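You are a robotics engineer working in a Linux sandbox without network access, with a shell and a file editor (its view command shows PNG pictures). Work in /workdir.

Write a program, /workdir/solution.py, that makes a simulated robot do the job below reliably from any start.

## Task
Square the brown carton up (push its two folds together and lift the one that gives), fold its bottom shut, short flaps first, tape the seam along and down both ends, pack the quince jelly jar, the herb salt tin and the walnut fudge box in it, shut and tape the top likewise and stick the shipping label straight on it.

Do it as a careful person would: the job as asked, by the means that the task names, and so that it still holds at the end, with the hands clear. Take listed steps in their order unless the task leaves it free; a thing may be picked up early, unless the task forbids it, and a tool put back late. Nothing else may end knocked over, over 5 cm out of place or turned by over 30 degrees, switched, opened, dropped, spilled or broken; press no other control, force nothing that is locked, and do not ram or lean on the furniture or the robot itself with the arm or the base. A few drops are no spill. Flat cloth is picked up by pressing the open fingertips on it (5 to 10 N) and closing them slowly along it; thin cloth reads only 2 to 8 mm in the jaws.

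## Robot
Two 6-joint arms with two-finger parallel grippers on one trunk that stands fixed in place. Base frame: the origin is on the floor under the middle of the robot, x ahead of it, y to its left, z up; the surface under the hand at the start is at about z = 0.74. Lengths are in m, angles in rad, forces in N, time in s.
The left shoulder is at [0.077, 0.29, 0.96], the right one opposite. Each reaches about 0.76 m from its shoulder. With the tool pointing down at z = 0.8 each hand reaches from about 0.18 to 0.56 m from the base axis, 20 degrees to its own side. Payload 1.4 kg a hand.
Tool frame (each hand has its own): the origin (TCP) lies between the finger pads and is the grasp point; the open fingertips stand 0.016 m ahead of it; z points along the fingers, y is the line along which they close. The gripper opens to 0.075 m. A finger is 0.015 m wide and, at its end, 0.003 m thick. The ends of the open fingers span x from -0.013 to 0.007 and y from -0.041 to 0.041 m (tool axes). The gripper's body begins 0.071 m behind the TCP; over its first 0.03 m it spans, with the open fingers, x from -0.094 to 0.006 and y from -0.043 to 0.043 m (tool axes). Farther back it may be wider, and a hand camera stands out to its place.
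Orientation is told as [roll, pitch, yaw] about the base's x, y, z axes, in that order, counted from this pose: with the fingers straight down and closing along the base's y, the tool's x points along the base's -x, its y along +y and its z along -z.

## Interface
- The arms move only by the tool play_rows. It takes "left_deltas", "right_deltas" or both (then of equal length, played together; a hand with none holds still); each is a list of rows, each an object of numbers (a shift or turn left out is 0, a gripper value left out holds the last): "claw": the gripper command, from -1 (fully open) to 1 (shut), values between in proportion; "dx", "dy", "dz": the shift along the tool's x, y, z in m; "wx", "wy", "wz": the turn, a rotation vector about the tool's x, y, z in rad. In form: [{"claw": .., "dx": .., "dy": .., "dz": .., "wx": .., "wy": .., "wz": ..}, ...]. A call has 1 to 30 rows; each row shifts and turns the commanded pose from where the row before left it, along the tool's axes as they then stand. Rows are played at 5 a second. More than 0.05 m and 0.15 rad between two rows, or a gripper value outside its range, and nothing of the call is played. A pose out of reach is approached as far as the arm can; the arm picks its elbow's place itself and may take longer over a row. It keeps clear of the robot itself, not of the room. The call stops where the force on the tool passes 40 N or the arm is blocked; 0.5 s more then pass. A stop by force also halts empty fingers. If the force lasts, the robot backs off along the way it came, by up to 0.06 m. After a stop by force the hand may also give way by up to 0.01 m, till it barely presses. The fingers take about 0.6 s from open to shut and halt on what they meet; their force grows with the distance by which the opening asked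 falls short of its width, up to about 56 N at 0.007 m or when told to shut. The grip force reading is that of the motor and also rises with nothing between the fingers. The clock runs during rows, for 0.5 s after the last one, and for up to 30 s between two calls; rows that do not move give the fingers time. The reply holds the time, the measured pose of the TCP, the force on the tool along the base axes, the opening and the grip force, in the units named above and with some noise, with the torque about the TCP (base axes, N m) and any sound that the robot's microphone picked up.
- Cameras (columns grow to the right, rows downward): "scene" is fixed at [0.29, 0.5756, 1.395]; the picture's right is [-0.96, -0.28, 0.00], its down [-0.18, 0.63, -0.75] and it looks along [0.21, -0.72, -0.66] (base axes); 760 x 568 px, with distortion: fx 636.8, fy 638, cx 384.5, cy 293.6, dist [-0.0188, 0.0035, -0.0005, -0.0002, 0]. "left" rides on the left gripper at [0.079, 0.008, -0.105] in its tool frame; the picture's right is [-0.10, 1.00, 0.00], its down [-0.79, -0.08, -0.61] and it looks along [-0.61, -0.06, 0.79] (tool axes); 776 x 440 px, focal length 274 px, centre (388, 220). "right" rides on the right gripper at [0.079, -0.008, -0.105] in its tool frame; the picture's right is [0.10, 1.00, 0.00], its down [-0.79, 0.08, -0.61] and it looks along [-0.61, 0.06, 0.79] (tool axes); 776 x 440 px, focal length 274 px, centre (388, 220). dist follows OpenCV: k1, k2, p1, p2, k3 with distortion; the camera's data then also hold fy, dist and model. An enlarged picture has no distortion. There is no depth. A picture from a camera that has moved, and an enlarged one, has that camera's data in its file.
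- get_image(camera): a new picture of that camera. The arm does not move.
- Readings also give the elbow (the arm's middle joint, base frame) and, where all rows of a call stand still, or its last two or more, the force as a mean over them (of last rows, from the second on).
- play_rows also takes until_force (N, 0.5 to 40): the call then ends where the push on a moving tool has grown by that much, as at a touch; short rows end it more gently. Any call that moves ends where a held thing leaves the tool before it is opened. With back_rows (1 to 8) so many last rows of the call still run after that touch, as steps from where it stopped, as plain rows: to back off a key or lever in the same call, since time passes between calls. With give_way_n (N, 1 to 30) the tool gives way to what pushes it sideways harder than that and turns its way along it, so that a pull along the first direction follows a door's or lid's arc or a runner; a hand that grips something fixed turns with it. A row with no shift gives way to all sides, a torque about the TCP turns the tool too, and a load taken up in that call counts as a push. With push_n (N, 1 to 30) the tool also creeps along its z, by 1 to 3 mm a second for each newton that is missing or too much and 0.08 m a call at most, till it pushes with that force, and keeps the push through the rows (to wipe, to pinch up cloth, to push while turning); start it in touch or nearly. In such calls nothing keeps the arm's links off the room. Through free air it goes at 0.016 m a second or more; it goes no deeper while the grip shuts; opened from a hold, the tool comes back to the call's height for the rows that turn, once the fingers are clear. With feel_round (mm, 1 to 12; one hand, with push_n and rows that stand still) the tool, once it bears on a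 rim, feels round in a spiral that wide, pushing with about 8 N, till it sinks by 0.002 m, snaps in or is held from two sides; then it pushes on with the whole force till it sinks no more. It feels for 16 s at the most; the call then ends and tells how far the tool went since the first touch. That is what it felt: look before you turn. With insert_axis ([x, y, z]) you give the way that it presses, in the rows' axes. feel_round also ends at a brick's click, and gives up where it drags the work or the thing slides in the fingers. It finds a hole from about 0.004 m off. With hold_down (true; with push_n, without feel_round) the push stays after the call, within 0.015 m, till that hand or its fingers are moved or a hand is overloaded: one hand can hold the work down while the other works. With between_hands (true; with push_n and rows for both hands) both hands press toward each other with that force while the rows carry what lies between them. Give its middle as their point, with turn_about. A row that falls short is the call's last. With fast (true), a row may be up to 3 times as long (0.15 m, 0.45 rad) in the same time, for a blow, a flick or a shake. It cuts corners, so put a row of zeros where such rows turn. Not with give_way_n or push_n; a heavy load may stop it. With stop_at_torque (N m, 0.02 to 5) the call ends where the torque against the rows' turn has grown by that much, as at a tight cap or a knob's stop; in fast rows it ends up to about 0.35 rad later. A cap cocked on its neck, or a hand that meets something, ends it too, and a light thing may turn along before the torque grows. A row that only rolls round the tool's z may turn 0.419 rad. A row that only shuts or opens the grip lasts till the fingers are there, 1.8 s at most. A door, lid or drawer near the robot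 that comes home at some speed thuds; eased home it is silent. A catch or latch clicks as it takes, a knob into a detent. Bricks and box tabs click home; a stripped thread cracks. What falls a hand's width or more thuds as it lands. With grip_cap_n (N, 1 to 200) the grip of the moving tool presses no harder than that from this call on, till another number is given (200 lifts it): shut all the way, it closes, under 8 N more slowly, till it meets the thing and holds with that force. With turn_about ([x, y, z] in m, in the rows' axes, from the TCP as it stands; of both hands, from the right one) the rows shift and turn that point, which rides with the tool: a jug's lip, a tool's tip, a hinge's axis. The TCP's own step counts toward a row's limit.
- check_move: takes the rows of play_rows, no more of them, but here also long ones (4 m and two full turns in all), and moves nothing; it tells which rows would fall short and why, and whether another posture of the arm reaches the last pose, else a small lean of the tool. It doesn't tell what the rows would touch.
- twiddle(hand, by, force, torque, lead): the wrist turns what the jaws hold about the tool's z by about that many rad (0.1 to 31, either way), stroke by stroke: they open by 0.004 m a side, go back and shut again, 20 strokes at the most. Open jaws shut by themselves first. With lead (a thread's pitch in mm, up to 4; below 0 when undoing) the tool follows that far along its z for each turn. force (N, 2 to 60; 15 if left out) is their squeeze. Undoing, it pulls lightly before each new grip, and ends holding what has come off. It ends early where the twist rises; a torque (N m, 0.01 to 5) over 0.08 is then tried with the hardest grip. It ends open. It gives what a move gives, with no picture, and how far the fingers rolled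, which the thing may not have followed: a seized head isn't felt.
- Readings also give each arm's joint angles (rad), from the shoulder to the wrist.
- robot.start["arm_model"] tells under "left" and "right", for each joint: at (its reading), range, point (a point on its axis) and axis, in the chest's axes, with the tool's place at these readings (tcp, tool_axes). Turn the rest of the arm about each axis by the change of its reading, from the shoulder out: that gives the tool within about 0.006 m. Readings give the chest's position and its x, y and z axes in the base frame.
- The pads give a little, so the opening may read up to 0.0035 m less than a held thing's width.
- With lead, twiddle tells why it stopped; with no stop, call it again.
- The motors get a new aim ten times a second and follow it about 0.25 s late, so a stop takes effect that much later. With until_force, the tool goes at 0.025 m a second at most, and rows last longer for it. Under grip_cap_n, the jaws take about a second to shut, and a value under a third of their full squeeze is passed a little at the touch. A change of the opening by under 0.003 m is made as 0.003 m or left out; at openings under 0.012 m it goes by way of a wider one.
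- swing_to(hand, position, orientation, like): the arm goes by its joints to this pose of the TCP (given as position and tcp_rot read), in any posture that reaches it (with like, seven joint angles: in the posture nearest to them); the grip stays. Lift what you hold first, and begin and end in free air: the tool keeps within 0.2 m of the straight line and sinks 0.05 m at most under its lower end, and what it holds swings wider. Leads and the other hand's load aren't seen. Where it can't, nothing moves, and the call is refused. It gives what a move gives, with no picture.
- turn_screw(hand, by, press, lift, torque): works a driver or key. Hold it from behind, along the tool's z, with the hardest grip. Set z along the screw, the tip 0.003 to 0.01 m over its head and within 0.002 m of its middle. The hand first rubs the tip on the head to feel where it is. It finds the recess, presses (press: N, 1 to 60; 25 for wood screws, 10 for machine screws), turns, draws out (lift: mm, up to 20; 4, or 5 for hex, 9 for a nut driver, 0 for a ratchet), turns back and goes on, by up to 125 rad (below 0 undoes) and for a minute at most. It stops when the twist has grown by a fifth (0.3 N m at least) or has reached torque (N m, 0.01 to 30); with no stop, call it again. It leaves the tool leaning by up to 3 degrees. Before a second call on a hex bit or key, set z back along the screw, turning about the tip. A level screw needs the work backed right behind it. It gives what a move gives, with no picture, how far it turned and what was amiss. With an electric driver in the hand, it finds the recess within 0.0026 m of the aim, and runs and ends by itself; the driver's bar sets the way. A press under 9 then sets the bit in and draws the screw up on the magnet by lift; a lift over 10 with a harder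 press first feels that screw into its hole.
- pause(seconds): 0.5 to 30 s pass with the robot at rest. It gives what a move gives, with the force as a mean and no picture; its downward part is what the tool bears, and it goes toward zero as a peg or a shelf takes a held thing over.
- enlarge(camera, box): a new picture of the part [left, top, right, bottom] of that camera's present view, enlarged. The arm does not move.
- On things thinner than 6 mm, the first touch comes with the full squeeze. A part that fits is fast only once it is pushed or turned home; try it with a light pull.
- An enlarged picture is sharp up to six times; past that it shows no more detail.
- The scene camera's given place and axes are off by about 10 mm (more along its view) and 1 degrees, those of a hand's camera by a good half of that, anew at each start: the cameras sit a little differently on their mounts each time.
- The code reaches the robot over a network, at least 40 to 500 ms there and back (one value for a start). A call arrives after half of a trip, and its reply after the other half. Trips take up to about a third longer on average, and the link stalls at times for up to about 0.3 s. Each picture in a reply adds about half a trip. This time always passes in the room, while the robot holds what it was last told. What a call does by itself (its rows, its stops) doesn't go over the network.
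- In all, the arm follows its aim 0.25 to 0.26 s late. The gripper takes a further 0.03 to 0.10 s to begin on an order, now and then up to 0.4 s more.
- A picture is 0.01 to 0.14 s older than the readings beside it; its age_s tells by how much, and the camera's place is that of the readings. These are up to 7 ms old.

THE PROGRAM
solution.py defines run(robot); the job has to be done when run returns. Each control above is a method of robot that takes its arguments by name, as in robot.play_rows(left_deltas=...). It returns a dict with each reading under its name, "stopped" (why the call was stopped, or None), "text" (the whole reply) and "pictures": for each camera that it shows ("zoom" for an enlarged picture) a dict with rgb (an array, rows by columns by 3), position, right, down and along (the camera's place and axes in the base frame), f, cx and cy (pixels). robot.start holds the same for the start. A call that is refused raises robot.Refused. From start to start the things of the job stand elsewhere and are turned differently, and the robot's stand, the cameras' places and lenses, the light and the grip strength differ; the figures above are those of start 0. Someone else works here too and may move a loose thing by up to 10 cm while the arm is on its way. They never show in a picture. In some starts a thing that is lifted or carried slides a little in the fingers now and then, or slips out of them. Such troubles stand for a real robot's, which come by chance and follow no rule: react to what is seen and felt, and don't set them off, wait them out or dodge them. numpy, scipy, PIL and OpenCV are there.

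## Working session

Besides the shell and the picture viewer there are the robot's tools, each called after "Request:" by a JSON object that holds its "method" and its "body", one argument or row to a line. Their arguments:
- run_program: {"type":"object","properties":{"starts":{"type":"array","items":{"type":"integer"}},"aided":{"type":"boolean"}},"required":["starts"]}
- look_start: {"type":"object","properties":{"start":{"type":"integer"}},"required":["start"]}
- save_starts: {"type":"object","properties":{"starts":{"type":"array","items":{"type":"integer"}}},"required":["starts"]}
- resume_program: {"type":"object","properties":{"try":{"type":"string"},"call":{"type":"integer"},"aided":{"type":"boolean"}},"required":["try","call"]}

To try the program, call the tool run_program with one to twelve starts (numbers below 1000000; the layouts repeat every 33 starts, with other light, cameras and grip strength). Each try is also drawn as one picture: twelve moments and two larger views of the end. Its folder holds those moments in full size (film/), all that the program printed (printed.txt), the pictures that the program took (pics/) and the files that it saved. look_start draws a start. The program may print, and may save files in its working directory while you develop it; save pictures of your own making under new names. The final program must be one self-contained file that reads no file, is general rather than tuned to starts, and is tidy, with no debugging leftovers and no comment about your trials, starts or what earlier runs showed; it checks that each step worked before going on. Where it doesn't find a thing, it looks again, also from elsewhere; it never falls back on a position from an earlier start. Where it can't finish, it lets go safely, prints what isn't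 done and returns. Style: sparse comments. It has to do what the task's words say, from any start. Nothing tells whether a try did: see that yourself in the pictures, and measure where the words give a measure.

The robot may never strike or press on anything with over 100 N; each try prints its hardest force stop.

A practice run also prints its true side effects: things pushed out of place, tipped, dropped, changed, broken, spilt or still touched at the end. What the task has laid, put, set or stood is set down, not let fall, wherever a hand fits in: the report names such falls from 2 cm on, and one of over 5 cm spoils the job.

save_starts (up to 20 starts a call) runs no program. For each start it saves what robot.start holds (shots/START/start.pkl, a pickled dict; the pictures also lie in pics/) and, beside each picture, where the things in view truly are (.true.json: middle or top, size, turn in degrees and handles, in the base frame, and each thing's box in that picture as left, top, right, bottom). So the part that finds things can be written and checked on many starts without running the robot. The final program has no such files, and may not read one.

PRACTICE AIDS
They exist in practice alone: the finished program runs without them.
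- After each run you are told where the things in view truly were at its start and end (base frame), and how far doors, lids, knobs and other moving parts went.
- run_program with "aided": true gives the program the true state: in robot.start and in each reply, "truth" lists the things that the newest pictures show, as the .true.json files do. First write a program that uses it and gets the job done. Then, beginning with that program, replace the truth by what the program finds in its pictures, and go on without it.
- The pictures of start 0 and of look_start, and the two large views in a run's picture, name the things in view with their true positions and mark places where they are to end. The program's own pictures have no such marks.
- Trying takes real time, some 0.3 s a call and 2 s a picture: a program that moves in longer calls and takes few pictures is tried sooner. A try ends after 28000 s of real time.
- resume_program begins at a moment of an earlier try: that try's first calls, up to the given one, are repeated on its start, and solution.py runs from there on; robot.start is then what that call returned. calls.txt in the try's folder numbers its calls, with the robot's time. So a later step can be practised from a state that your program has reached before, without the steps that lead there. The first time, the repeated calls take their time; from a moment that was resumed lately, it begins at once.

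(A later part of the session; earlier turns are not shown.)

```bash
cd /workdir; cat src/c_rig.py src/d_things.py
```

```text
# ---------------------------------------------------------------- moving

FRICTION = np.array([.005, .019, .016, .012, .011, .009])


def timed(poses, step, turn):
    """Poses along a path, one a row, with a gentle start and end."""
    ends = np.r_[0, np.cumsum([max(d / step, a / turn, 1e-6) for d, a in map(gap, poses, poses[1:])])]
    for n in range(1, 999):
        k = np.arange(n)
        speed = np.minimum(1, np.minimum((k + 1) / 2, (n - k) ** 1.5 / 8))
        if speed.sum() >= ends[-1] or (n >= 3 and ends[-1] < 0.3):
            break
    places = np.interp(np.cumsum(speed) / speed.sum() * ends[-1], ends, np.arange(len(ends)))
    pieces = np.minimum(places.astype(int), len(poses) - 2)
    return [between(poses[i], poses[i + 1], t - i) for i, t in zip(pieces, places)]


class Arm:
    """One arm: turns wanted true poses and pushes into rows, allowing for offsets, friction and give."""
    weight, centre = 0.0, TIP

    def __init__(self, hand, reading):
        self.hand = hand
        self.offsets = np.zeros(6)
        self.mount = np.eye(4)
        self.point = TIP
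        self.carry()
        self.note(reading)
        self.jaws = self.width
        self.sync()

    def note(self, reading):
        roll, pitch, yaw = reading[self.hand + '_tcp_rot']
        self.read = pose(rz(yaw) @ ry(pitch) @ rx(roll) @ DOWN, reading[self.hand + '_position'])
        self.width = reading[self.hand + '_width']
        self.felt = np.array(reading[self.hand + '_force'], float)

    def sync(self):
        self.command, self.aim = self.read, self.now()
        self.lag, self.trim, self.push = np.zeros(6), np.zeros(6), np.zeros(3)

    def carry(self, points=(), weight=0.0, centre=TIP):
        self.load, self.weight, self.centre = np.reshape(points, (-1, 3)), weight, centre

    def joints(self):
        return ik(self.hand, self.read)[0] + self.offsets

    def now(self):
        return fk(self.hand, self.joints())

    def points(self):
        return np.vstack([hand_points(self.jaws), self.load])

    def asked(self, q, push):
        """The angles to ask for, so that the joints stand at q and the tool pushes so."""
        weighed = leaning(self.hand, q, EZ * self.weight, self.centre) - q
        return leaning(self.hand, q, push, self.point) + weighed - self.offsets

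    def row(self, T):
        q = ik(self.hand, T)[0]
        step = q - ik(self.hand, self.aim)[0]
        self.aim = T
        self.lag = np.clip(self.lag + step / 0.002, -1, 1)
        self.trim = self.trim * np.exp(-np.abs(step) / 0.05)
        D = inv(self.command) @ fk(self.hand, self.asked(q, self.push) + self.lag * FRICTION + self.trim)
        v = np.r_[D[:3, 3], logr(D[:3, :3])]
        v /= max(1, np.linalg.norm(v[:3]) / 0.0499, np.linalg.norm(v[3:]) / 0.1499)
        self.command = nudge(self.command, v)
        return dict(zip(('dx', 'dy', 'dz', 'wx', 'wy', 'wz'), map(float, v)))


class Rig:
    """Both arms, and the solids that they have to keep clear of."""

    def __init__(self, robot):
        self.robot = robot
        self.arms = {hand: Arm(hand, robot.start) for hand in HANDS}
        self.things = {}

    def __getitem__(self, hand):
        return self.arms[hand]

    def call(self, name, **arguments):
        reply = getattr(self.robot, name)(**arguments)
        if 'left_position' in reply:
            for arm in self.arms.values():
                arm.note(reply)
        return reply

    def solids(self, hand=None, without=(), **more):
        """All known solids; with a hand, those of the other arm too."""
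        solids = dict(FIXTURES)
        for thing, parts in {**self.things, **more}.items():
            if thing not in without:
                solids.update({f'{thing} {name}': part for name, part in parts.items()})
        if hand:
            other = self[other_of(hand)]
            solids.update(arm_solids(other.hand, other.aim, other.jaws))
            if len(other.load):
                solids['load'] = box(other.aim, other.load.min(0), other.load.max(0))
        return solids

    def play(self, paths, jaws=None, pushes=None, late=False, **options):
        """Follows a pose a row with each hand, while its push goes over to the one given."""
        count = max(map(len, paths.values()))
        pushes = {hand: push if np.ndim(push) == 2 else np.linspace(self[hand].push, push, count + 1)[1:]
                  for hand, push in (pushes or {}).items()}
        for hand, path in paths.items():
            need(ik(hand, np.array(path))[1].min() > -0.02, f'the {hand} hand cannot reach')
        jaws = {hand: np.atleast_1d(widths) for hand, widths in (jaws or {}).items()}
        for hand, widths in jaws.items():
            self[hand].jaws = widths[-1]
        for first in range(0, count, 30):
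            rows = {hand + '_deltas': [] for hand in paths}
            for i in range(first, min(count, first + 30)):
                for hand, path in paths.items():
                    arm = self[hand]
                    if hand in pushes:
                        arm.push = pushes[hand][i]
                    row = arm.row(path[min(i, len(path) - 1)])
                    if hand in jaws and (not late or i >= len(path) - 4):
                        row['claw'] = float(np.clip(1 - 2 * jaws[hand][min(i, len(jaws[hand]) - 1)] / OPEN, -1, 1))
                    rows[hand + '_deltas'].append(row)
            reply = self.call('play_rows', **rows, **options)
            cut = reply['stopped'] or next((key for key in reply if 'out of reach' in key), None)
            if cut:
                for hand in HANDS if reply['stopped'] else paths:
                    self[hand].sync()
                return cut
        return None

    def move(self, step=0.035, turn=0.11, jaws=None, pushes=None, **goals):
        """Straight moves through the given pose or poses of each hand."""
        paths = {hand: timed([self[hand].aim, *np.reshape(goal, (-1, 4, 4))], step, turn)
                 for hand, goal in goals.items()}
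        return self.play(paths, jaws, pushes)

    def trace(self, hand, legs):
        """Goes through legs of (pose, push, rows) without a halt between them."""
        T, push = self[hand].aim, self[hand].push
        path, pushes = [], []
        for goal, force, rows in legs:
            path += [between(T, goal, (k + 1) / rows) for k in range(rows)]
            pushes += list(np.linspace(push, force, rows + 1)[1:])
            T, push = goal, force
        return self.play({hand: path}, pushes={hand: np.array(pushes)})

    def press(self, rows=4, **pushes):
        return self.play({hand: [self[hand].aim] * rows for hand in pushes}, pushes=pushes)

    def grip(self, hand, width, **options):
        return self.play({hand: [self[hand].aim]}, {hand: width}, **options)

    def path_to(self, hand, goal, jaws, solids):
        arm = self[hand]
        q, margin = ik(hand, goal)
        need(margin > 0, f'the {hand} hand cannot reach')
        points = np.vstack([arm.points(), hand_points(jaws)[:2 * len(FINGER)]])
        corners = route(hand, ik(hand, arm.aim)[0], q, points, solids)
        need(corners, f'no free way for the {hand} hand')
        steps = [a + (b - a) * t for a, b in zip(corners, corners[1:]) for t in np.arange(12) / 12]
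        return timed(list(fk(hand, np.array(steps + [q]))), 0.042, 0.13)

    def travel(self, jaws=None, without=(), **goals):
        """Takes the hands to their goals round all that is known, together where that is safe."""
        jaws = jaws or {}
        if len(goals) == 2:
            paths = {hand: self.path_to(hand, goal, jaws.get(hand, self[hand].jaws), self.solids(None, without))
                     for hand, goal in goals.items()}
            if self.apart(paths):
                return self.play(paths, jaws, {hand: np.zeros(3) for hand in goals}, late=True)
        for hand, goal in goals.items():
            path = self.path_to(hand, goal, jaws.get(hand, self[hand].jaws), self.solids(hand, without))
            cut = self.play({hand: path}, {hand: jaws[hand]} if hand in jaws else None, {hand: np.zeros(3)},
                            late=True)
            if cut:
                return cut
        return None

    def apart(self, paths):
        for i in range(max(map(len, paths.values()))):
            left, right = (paths[hand][min(i, len(paths[hand]) - 1)] for hand in HANDS)
            solids = arm_solids('left', left, OPEN)
            if clearance('right', ik('right', right)[0][None], self['right'].points(), solids)[0] < 0.025:
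                return False
        return True

    def settle(self, *hands, tries=2, within=0.002):
        """Takes out what friction has left of the way to the aim."""
        for _ in range(tries):
            off = [h for h in hands if (np.array(gap(self[h].now(), self[h].aim)) > [within, 0.015]).any()]
            for arm in map(self.arms.get, off):
                miss = ik(arm.hand, arm.aim)[0] - arm.joints()
                large = np.abs(miss) > 0.002
                arm.trim = np.where(large, np.where(np.sign(miss) * arm.lag > 0.9, arm.trim + miss, 0), arm.trim)
                arm.lag = np.where(large, np.sign(miss), arm.lag)
            if off:
                self.play({hand: [self[hand].aim] * 2 for hand in off})


def other_of(hand):
    return 'left' if hand == 'right' else 'right'
# ---------------------------------------------------------------- the things

LONG, SHORT, CARD, FLAP = 0.21, 0.145, 0.0035, 0.0735
CREASE = {'front': 0.053, 'right': 0.049, 'back': 0.053, 'left': 0.049}
ENDS = {'bottom': -1, 'top': 1}
LID = 0.053 + CARD / 2
FRONT, BACK = ('front', 'bottom'), ('back', 'bottom')
SHORTS = (('right', 'bottom'), ('left', 'bottom'))


class Carton:
    """Frame: middle of the front wall's outside; x to the right wall, y to the top, z to the back wall."""

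    def __init__(self, frame, angle, flaps=None):
        self.frame, self.angle, self.flaps = frame, angle, dict(flaps or {})

    def but(self, frame=None, angle=None, flaps=None):
        return Carton(self.frame if frame is None else frame, self.angle if angle is None else angle,
                      {**self.flaps, **(flaps or {})})

    def wall(self, name):
        """Frame on the inside of a wall, at the fold where it begins (x along it, z inward), and its length."""
        turn, x, up, length = {'front': (0, -1, 0, LONG), 'right': (self.angle, 1, 0, SHORT),
                               'back': (np.pi, 1, 1, LONG), 'left': (np.pi + self.angle, -1, 1, SHORT)}[name]
        fold = np.array([x * LONG / 2, 0, CARD]) + up * SHORT * ry(-self.angle)[:, 0]
        return self.frame @ pose(ry(-turn), fold), length

    def flap(self, name, end, angle=None):
        """Frame in the middle of a flap's crease: y toward its free edge, z to its inner side."""
        W, length = self.wall(name)
        angle = self.flaps.get((name, end), 0) if angle is None else angle
        return W @ pose(rz(np.pi * (end == 'bottom')) @ rx(angle), [length / 2, ENDS[end] * CREASE[name], -CARD / 2])

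    def panels(self):
        """Name, frame and two opposite corners of each piece of card."""
        for name, half in CREASE.items():
            W, length = self.wall(name)
            yield name, W, [0, -half, -CARD], [length, half, 0]
            for end in ENDS:
                yield (name, end), self.flap(name, end), [CARD - length / 2, 0, -CARD / 2], \
                    [length / 2 - CARD, FLAP, CARD / 2]

    def solids(self, without=()):
        return {name: box(T, lo, hi) for name, T, lo, hi in self.panels() if name not in without}

    def middle(self):
        return apply(self.frame, EZ * CARD + SHORT / 2 * ry(-self.angle)[:, 0])

    def lid(self):
        """Frame on the shut 'bottom': x along the seam to the right wall, y to the back wall, z outward."""
        return pose(self.frame[:3, :3] @ rx(np.pi / 2), self.middle() - self.frame[:3, 1] * LID)

    def folded(self, front, back, short=None):
        """The same carton with its 'bottom' flaps folded by so many degrees."""
        shorts = {} if short is None else dict.fromkeys(SHORTS, rad(short))
        return self.but(flaps={FRONT: rad(front), BACK: rad(back), **shorts})


def standing(x, y, yaw, angle=np.pi / 2, packed=False):
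    """The carton on end. Its upper end is called 'bottom'; the lower one is shut once it is turned for packing."""
    c = Carton(pose(rz(yaw) @ rx(-np.pi / 2)), angle, {(name, 'top'): packed * np.pi / 2 for name in CREASE})
    return c.but(shift([x, y, TABLE + (LID if packed else CREASE['front'] + FLAP)] - c.middle()) @ c.frame)


GOODS = {'box': (.11, .05, .036), 'jar': (.054, .054, .075), 'tin': (.052, .052, .06)}


def good_solids(name, T):
    x, y, z = GOODS[name]
    return {'': box(T, [-x / 2, -y / 2, 0], [x / 2, y / 2, z]) if name == 'box' else cylinder(T, x / 2, 0, z)}


def good_points(name):
    x, y, z = GOODS[name]
    return shell([-x / 2, -y / 2, 0], [x / 2, y / 2, z], .02) if name == 'box' else rings([0, 0], x / 2, (0, z / 2, z))


ROLLER = np.array([.1415, -.0505, .029])
GUN = np.vstack([rings([.037, .0075], .0545, (0, .029, .058), 16), rings(ROLLER, .012, (0, .029, .056), 8),
                 shell([-.1535, -.028, .014], [-.03, -.006, .044], .025)])


def gun_solids(G):
    return {'roll': cylinder(G @ shift([.037, .0075, 0]), .0545, 0, .058),
            'roller': cylinder(G @ shift(ROLLER * [1, 1, 0]), .012, 0, .056),
            'blade': box(G, [.09, -.045, 0], [.135, -.022, .056]),
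            'handle': box(G, [-.1535, -.028, .014], [-.03, -.006, .044])}
```

```bash
cd /workdir; cat src/h_carton.py src/j_pack.py dev/lab.py solution.py; cat tmp/dry.sh
```

```text
# ---------------------------------------------------------------- handling the carton

SPOT = {False: (0.445, -0.185, rad(135)), True: (0.467, -0.19, rad(135))}


def pinches(slants, places, depth):
    """Ways to take a flap by its faces, in the flap's frame, with the slant and the place of each."""
    slant, place, side = grid(slants, places, (-1, 1))
    z = np.c_[np.sin(rad(slant)), -np.cos(rad(slant)), 0 * slant]
    y = side[:, None] * EZ
    R = np.stack([np.cross(y, z), y, z], -1)
    return pose(R, np.c_[place, 0 * place + FLAP - depth, 0 * place] - R @ TIP), slant, place


def shift_carton(rig, goal):
    """The right hand slides the open carton to the goal by an upright flap."""
    c = rig.carton
    holds, slant, place = pinches(range(-48, 49, 8), (-.04, -.02, 0, .02, .04), .03)
    stages = [(raised(s.flap(*BACK, 0), up), rig.solids('right', carton=s.solids([BACK])))
              for s in (c, goal) for up in (0, .04)]
    H = holds[select('right', 'slide the carton', holds, stages, hand_points(.04), abs(slant) * .003 + abs(place) * 3)]
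    A, B = c.flap(*BACK, 0) @ H, goal.flap(*BACK, 0) @ H
    rig.travel(right=raised(A, 0.045), jaws={'right': 0.05})
    rig.move(right=A, step=0.02)
    rig.settle('right')
    rig.play({'right': [A] * 5}, {'right': [.03, .015, .005, 0]})
    need(rig['right'].width > 0.0008, 'the flap is not between the fingers')
    rig.move(right=[raised(between(A, B, t), 0.003) for t in (.2, .8)] + [B], step=0.015, turn=0.07)
    rig.settle('right')
    rig.play({'right': [B] * 4}, {'right': 0.04})
    rig.move(right=raised(B, 0.045))
    return rig.see_carton(goal)
# ---------------------------------------------------------------- packing

# For each good: its place on the carton's floor, its lean toward the middle, the tool's pitch, and the grip's place.
STOWAGE = {'box': ((0, -.038), -20, -5, .01), 'jar': ((0, .034), 12, 10, 0), 'tin': ((.067, .03), 12, 5, 0)}
SQUEEZE = {'box': 12, 'jar': 25, 'tin': 20}
WEIGHT = {'box': 1.2, 'jar': 2.2, 'tin': 1.2}
FLOOR = 2 * CARD + 0.0005


def hold_on(name, yaw, pitch, along=0.0):
    """The tool's pose on a good, with the fingertips a little under its top."""
    R = rz(rad(yaw)) @ ry(rad(pitch)) @ axes(-EZ, EX)
    depth = 0.018 if name == 'box' else 0.023
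    return pose(R, rz(rad(yaw)) @ EX * along + EZ * (GOODS[name][2] - depth) - R @ TIP)


def yaws_of(name):
    return (0, 180) if name == 'box' else range(0, 360, 15)


def pick_up(rig, hand, name, plan):
    """Takes a good with the hold that plan(its frame) gives, and returns that hold."""
    arm, width = rig[hand], GOODS[name][1]
    for _ in range(4):
        G = rig.places[name]
        H = plan(G)
        rig.travel(**{hand: raised(G @ H, 0.06)}, jaws={hand: OPEN})
        G, before = rig.see_good(name, hand), G
        if gap(G, before)[0] > 0.02 or gap(G, before)[1] > 0.2:
            continue
        rig.move(**{hand: [raised(G @ H, 0.035), G @ H]}, step=0.02)
        rig.settle(hand)
        rig.grip(hand, 0, grip_cap_n=SQUEEZE[name])
        if abs(arm.width - width) < 0.007:
            H = inv(G) @ arm.now()
            arm.carry(apply(inv(H), good_points(name)), WEIGHT[name], apply(inv(H), EZ * GOODS[name][2] / 2))
            del rig.things[name]
            return H
        rig.grip(hand, OPEN)
        rig.move(**{hand: raised(G @ H, 0.06)})
    raise Failed(f'the {name} could not be gripped')


def let_go(rig, hand, width):
    rig[hand].carry()
    rig.play({hand: [rig[hand].aim] * 4}, {hand: width}, grip_cap_n=200)


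def relay(rig, name, spots):
    """The left hand brings a good to the freest of the spots."""
    yaw, pitch = grid(yaws_of(name), range(-55, 16, 10))
    holds = np.array([hold_on(name, *pair) for pair in zip(yaw, pitch)])
    points, solids = hand_points(OPEN), rig.solids('left', [name])
    spot = max(spots, key=lambda p: min(.05, *(distance(s, np.r_[p, .77]) - GOODS[name][0] / 2 for key, s in
                                               solids.items() if key != 'table')))

    def plan(G):
        stages = [(raised(G, up), solids) for up in (0, .06)]
        return holds[select('left', f'take the {name}', holds, stages, points, np.abs(pitch + 20) * .004)]

    H = pick_up(rig, 'left', name, plan)
    turns = pose(rz(rad(np.arange(0, 360, 10))))
    G = planar(*spot, 0)
    cost = np.abs(ik('left', G @ turns @ H)[0][:, 5]) * 0.1
    G = G @ turns[select('left', f'put the {name} down', turns @ H, [(raised(G, up), solids) for up in (0, .06)],
                         points, cost)]
    rig.move(left=raised(rig['left'].aim, 0.03), step=0.02)
    rig.travel(left=raised(G @ H, 0.03))
    rig.move(left=raised(G @ H, -0.002), step=0.01)
    let_go(rig, 'left', OPEN)
    rig.move(left=raised(G @ H, 0.06))
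    rig.note_good(name, G)


def stow(rig, name):
    """The right hand sets a good down in the carton, leaning so that the hand stays clear of the walls."""
    (x, y), lean, pitch, along = STOWAGE[name]
    holds = np.array([hold_on(name, yaw, pitch, along) for yaw in yaws_of(name)])

    def plan(G):
        stages = [(raised(G, up), rig.solids('right', [name])) for up in (0, .06)]
        cost = np.abs(ik('right', G @ holds)[0][:, 5] - 0.6) * 0.1
        return holds[select('right', f'take the {name}', holds, stages, hand_points(OPEN), cost)]

    pick_up(rig, 'right', name, plan)
    rig.move(right=raised(rig['right'].aim, 0.03), step=0.02)
    lid = rig.see_carton(rig.carton).lid()
    floor = planar(*lid[:2, 3], heading(lid[:3, 0]), TABLE + FLOOR)
    edge = -np.sign(y) * GOODS[name][1] / 2 * EY

    def over(up, part):
        T = floor @ shift(np.array([x, y * part, up]) + edge) @ pose(rx(rad(lean) * part)) @ shift(-edge)
        return within_reach('right', T @ hold_on(name, 0, pitch, along))

    way = [over(*point) for point in ((.205, 0), (.15, 0), (.1, .3), (.06, .75), (.015, 1))]
    rig.travel(right=way[0])
    rig.move(right=way[1:], step=0.025)
    rig.settle('right')
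    rig.move(right=over(-0.002, 1), step=0.008)
    let_go(rig, 'right', GOODS[name][1] + 0.01)
    rig.move(right=[over(0, 1) @ shift(-EZ * 0.03), *way[2:0:-1], over(0.18, 0)], step=0.025)


def pack(rig):
    for name in STOWAGE:
        relay(rig, name, [(.33, -.02), (.33, .02), (.37, .03), (.33, .06), (.4, .06)])
        rig.travel(left=REST['left'])
        stow(rig, name)
        rig.travel(right=REST['right'])
"""Development harness: loads src/*.py, adds truth-based looking, marks and prints."""
import os, sys, glob, pickle, time
for _f in sorted(glob.glob('/workdir/src/[a-z]_*.py')): exec(compile(open(_f).read(), _f, 'exec'))
np.set_printoptions(precision=3, suppress=True, linewidth=220)
DRY = bool(os.environ.get('DRY')); deg = np.degrees
def mm(v): return np.round(np.asarray(v)*1000).astype(int)
def true_carton(things):
    """Carton from one picture's truth."""
    t = {x['name'].replace('brown carton ', ''): x for x in things}
    w = [v['now'] if 'back' not in k else 180-v['now'] for k, v in t.items() if k.endswith('wall')]
    if not w: return None
    c = Carton(np.eye(4), rad(w[0])); P = []; Q = []; A = []; B = []
    for k, v in t.items():
        s = k.split()
        if k == 'brown carton': P.append(EZ*CARD/2); Q.append(v['centre'])
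        elif s[-1] == 'wall':
            W, L = c.wall(s[0]); P.append(apply(W, [L/2, 0, -CARD/2])); Q.append(v['centre']); A.append(-EY); B.append(v['axis'])
        elif s[-1] == 'flap':
            F = c.flap(s[0], s[1], 0); P.append(F[:3, 3]); Q.append(v['pivot']); A.append(F[:3, 0]); B.append(v['axis']); c.flaps[s[0], s[1]] = rad(v['now'])
    P, Q = np.array(P), np.array(Q); R = Rotation.align_vectors(np.r_[Q-Q.mean(0), np.array(B)*.07], np.r_[P-P.mean(0), np.array(A)*.07])[0].as_matrix()
    c.frame = pose(R, Q.mean(0)-R@P.mean(0)); return c
def true_solids(t):
    S = {}
    for k, v in t.items():
        if 'size' in v and 'centre' in v and 'carton' not in k:
            T = pose(rz(rad(v['yaw'])), v['centre']); s = np.array(v['size'])/2; n = k.split()[-1]
            if n == 'gun': S[n] = gun_solids(planar(*v['centre'][:2], rad(v['yaw'])))
            else: S[n] = {0: cylinder(T, s[0], -s[2], s[2]) if n in ('jar', 'tin') else box(T, -s, s)}
    return S
def describe(c):
    R = c.frame[:3, :3]
    return (f"mid={mm(c.middle())} x={R[:,0].round(2)} y={R[:,1].round(2)} wall={deg(c.angle):.1f} " +
            ' '.join(f'{k[0][0]}{k[1][0]}={deg(a):.0f}' for k, a in sorted(c.flaps.items(), key=lambda a: a[0][::-1]) if abs(a) > .03))
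_Base = globals().get('Job', Rig)
class Lab(_Base):
    def __init__(s, robot):
        s.n = 0; s.truth = {}; s.newest = []; s.log = []; s.shots = []
        s.take(robot.start); _Base.__init__(s, robot)
    def take(s, r):
        if r.get('truth'):
            s.newest = r['truth']
            for t in r['truth']: s.truth[t['name']] = t
    def call(s, name, **k):
        r = _Base.call(s, name, **k); s.n += 1; s.take(r)
        if 'left_position' in r:
            s.t = r['time']
            extra = [l for l in r['text'].split('\n') if l.strip() and not l.startswith(('time', 'left_', 'right_', 'chest', 'left joints', 'right joints'))]
            if extra: print('  TEXT', s.n, ' / '.join(extra)[:300])
        return r
    def play(s, paths, jaws=None, pushes=None, **o):
        if DRY:
            out = {}
            for h, p in paths.items():
                q = ik(h, np.array(p))[0]; P = np.vstack([hand_points(np.ravel((jaws or {}).get(h, s[h].jaws))[-1]), s[h].load])
                for k, v in s.solids(None if len(paths) == 2 else h).items():
                    d = clearance(h, q, P, {k: v}).min()
                    if d < .004: out[h[0]+':'+k.replace("carton ", "").replace("'", "")] = int(d*1000)
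            if len(paths) == 2 and not s.apart(paths): out['arms'] = 0
            if out: print('  CLOSE', s.n+1, out)
        return _Base.play(s, paths, jaws, pushes, **o)
    def cheat_cal(s, path='/workdir/dev/cal3.pkl'):
        x = pickle.load(open(path, 'rb'))
        for h, k in (('left', 0), ('right', 12)):
            s[h].offsets = x[k:k+6]; s[h].mount = pose(rotv(x[k+9:k+12]), x[k+6:k+9]); s[h].sync()
    def believe(s, c): s.carton = c; s.things['carton'] = c.solids()
    def peek(s, tag='', expect=None, cam='scene', hands=HANDS, frame=None):
        if expect is not None: s.believe(expect)
        if not DRY:
            s.call('get_image', camera=cam); c = true_carton(s.newest)
            if c is not None: s.believe(s.carton.but(c.frame, c.angle, c.flaps))
        F = s.carton.frame if frame is None else frame
        print(f'[{s.n} {getattr(s,"t",0):.0f}s] {tag}', describe(s.carton), *[f"{h[0]}:{mm(apply(inv(F)@s[h].now(),s[h].point))} e={mm(F[:3,:3].T@(apply(s[h].now(),s[h].point)-apply(s[h].aim,s[h].point)))}" for h in hands])
        return s.carton
    def check(s, ok, what):
        if not DRY: need(ok, what)
    def mark(s, name, **keep):
        s.keep = {**getattr(s, 'keep', {}), **keep}
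        pickle.dump({k: v for k, v in s.__dict__.items() if k not in ('robot', 'log', 'shots')}, open(f'mark_{name}.pkl', 'wb')); print('MARK', name, 'call', s.n)
def start(robot, go, mark=None):
    if mark:
        g = Lab.__new__(Lab); g.__dict__.update(pickle.load(open(mark, 'rb'))); g.robot = robot; g.log = []; g.shots = []
        if DRY: robot.T = {h: g[h].command for h in HANDS}; robot.w = {h: g[h].width for h in HANDS}
    else: g = Lab(robot)
    try: go(g)
    except Failed as e:
        print('FAILED', e)
        if DRY: raise
def at(T, p): return T@shift(p)
def off(R, z):
    """Angle of each rotation's z axis from a direction."""
    return np.arccos(np.clip(R[..., 2]@unit(z), -1, 1))
def told(tag, H, m, F=np.eye(4)): print(f'  {tag}: merit {m:.2f} z={(F@H)[:3,2].round(2)} x={(F@H)[:3,0].round(2)}'); return H
def why(hand, H, stages, P, grace=0.):
    for F, S, *f in stages:
        q, m = ik(hand, F@H); q = leaning(hand, q, f[0]) if f else q; d = {k: clearance(hand, q[None], P, {k: v}, grace)[0] for k, v in S.items()}; k = min(d, key=d.get)
        print(f'     p={mm((F@H)[:3,3])} z={(F@H)[:3,2].round(2)} q={q.round(2)} m={m:.2f} {k} {d[k]*1000:.0f}')
def canon(c, packed=None):
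    """True carton relabelled so that its upper end is 'bottom' and x points to the left."""
    if abs(c.frame[2,1])<.7: return c
    M=c.middle(); R=c.frame[:3,:3]; fl=dict(c.flaps); ang=c.angle; sw={'front':'back','back':'front','left':'right','right':'left','top':'bottom','bottom':'top'}
    if R[2,1]>0: R=R@rx(np.pi); ang=np.pi-ang; fl={(sw[n] if n in('front','back') else n,sw[e]):a for (n,e),a in fl.items()}
    if R[1,0]<0: R=R@ry(np.pi); fl={(sw[n],e):a for (n,e),a in fl.items()}
    n=Carton(pose(R),ang,fl); return n.but(shift(M-n.middle())@n.frame)
def _see_carton(s, expect, *a, **k):
    s.believe(expect)
    if not DRY:
        for cam in ('scene','right','left'):
            s.call('get_image', camera=cam); c=true_carton(s.newest)
            if c is not None: c=canon(c); s.believe(expect.but(c.frame,c.angle,c.flaps)); break
    print(f'[{s.n} {getattr(s,"t",0):.0f}s]', sys._getframe(1).f_code.co_name, describe(s.carton)); return s.carton
def _note_good(s, name, G): s.places[name]=G; s.things[name]=good_solids(name,G)
def _see_good(s, name, hand):
    if not DRY:
        s.call('get_image', camera=hand)
        for t in s.newest:
            if t['name'].split()[-1]==name:
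                G=planar(*t['centre'][:2],rad(t['yaw'])); y0=heading(s.places[name][:3,0]); y=y0+wrap(rad(t['yaw'])-y0,np.pi)*(name=='box')
                print('   good',name,t['centre'],t['yaw'],t['tilt'],'off',mm(G[:2,3]-s.places[name][:2,3])); s.note_good(name,planar(*t['centre'][:2],y))
    return s.places[name]
Lab.see_carton=_see_carton; Lab.note_good=_note_good; Lab.see_good=_see_good
_best_of=best_of
def best_of(hand, options, *a, **k):
    i,m=_best_of(hand,options,*a,**k); f=sys._getframe(1)
    if f.f_code.co_name=='select' or (f.f_code.co_name=='choose' and f.f_locals['spread'] is None):
        T=a[0][0][0]@options[i]; print(f"  {hand[0]} {f.f_locals.get('what',sys._getframe(2).f_code.co_name)}: m={m:.2f} k={i} z={T[:3,2].round(2)} x={T[:3,0].round(1)}")
        if m<.3: why(hand,options[i],a[0],a[1])
    return i,m
_play=Lab.play
def _dry_play(s, paths, jaws=None, pushes=None, **o):
    r=_play(s,paths,jaws,pushes,**o)
    if DRY:
        for h,w in (jaws or {}).items():
            if np.ravel(w)[-1]==0:
                f=sys._getframe(1); W=.002
                while f:
                    if f.f_code.co_name=='pick_up': W=GOODS[f.f_locals['name']][1]
                    if 'gun' in f.f_code.co_name: W=.022
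                    f=f.f_back
                s[h].width=s.robot.w[h]=W
    elif r: print('  CUT',s.n,r)
    return r
Lab.play=_dry_play
import sys; sys.path.insert(0,'/workdir/dev')
from lab import *
def run(robot): start(robot,go,'/workdir/runs/066_start3/mark_side.pkl')
def go(g):
    g.places={}
    for k,t in g.truth.items():
        if k.split()[-1] in GOODS: g.note_good(k.split()[-1],planar(*t['centre'][:2],rad(t['yaw'])))
    g.believe(canon(g.carton)); g.travel(left=REST['left']); 
    shift_carton(g,standing(*SPOT[True],g.carton.angle,True)); g.travel(right=REST['right']); g.mark('placed')
    pack(g); g.call('get_image',camera='scene'); g.see_carton(g.carton)
    print([(t['name'][-4:],mm(apply(inv(g.carton.lid()),t['centre'])),t['tilt']) for t in g.newest if t['name'].split()[-1] in GOODS]); g.mark('packed')
#!/bin/bash
cd /workdir; timeout 550 python3 dev/dry.py ${1:-3} 2>&1 | cut -c1-${3:-250} | tail -${2:-60}
```

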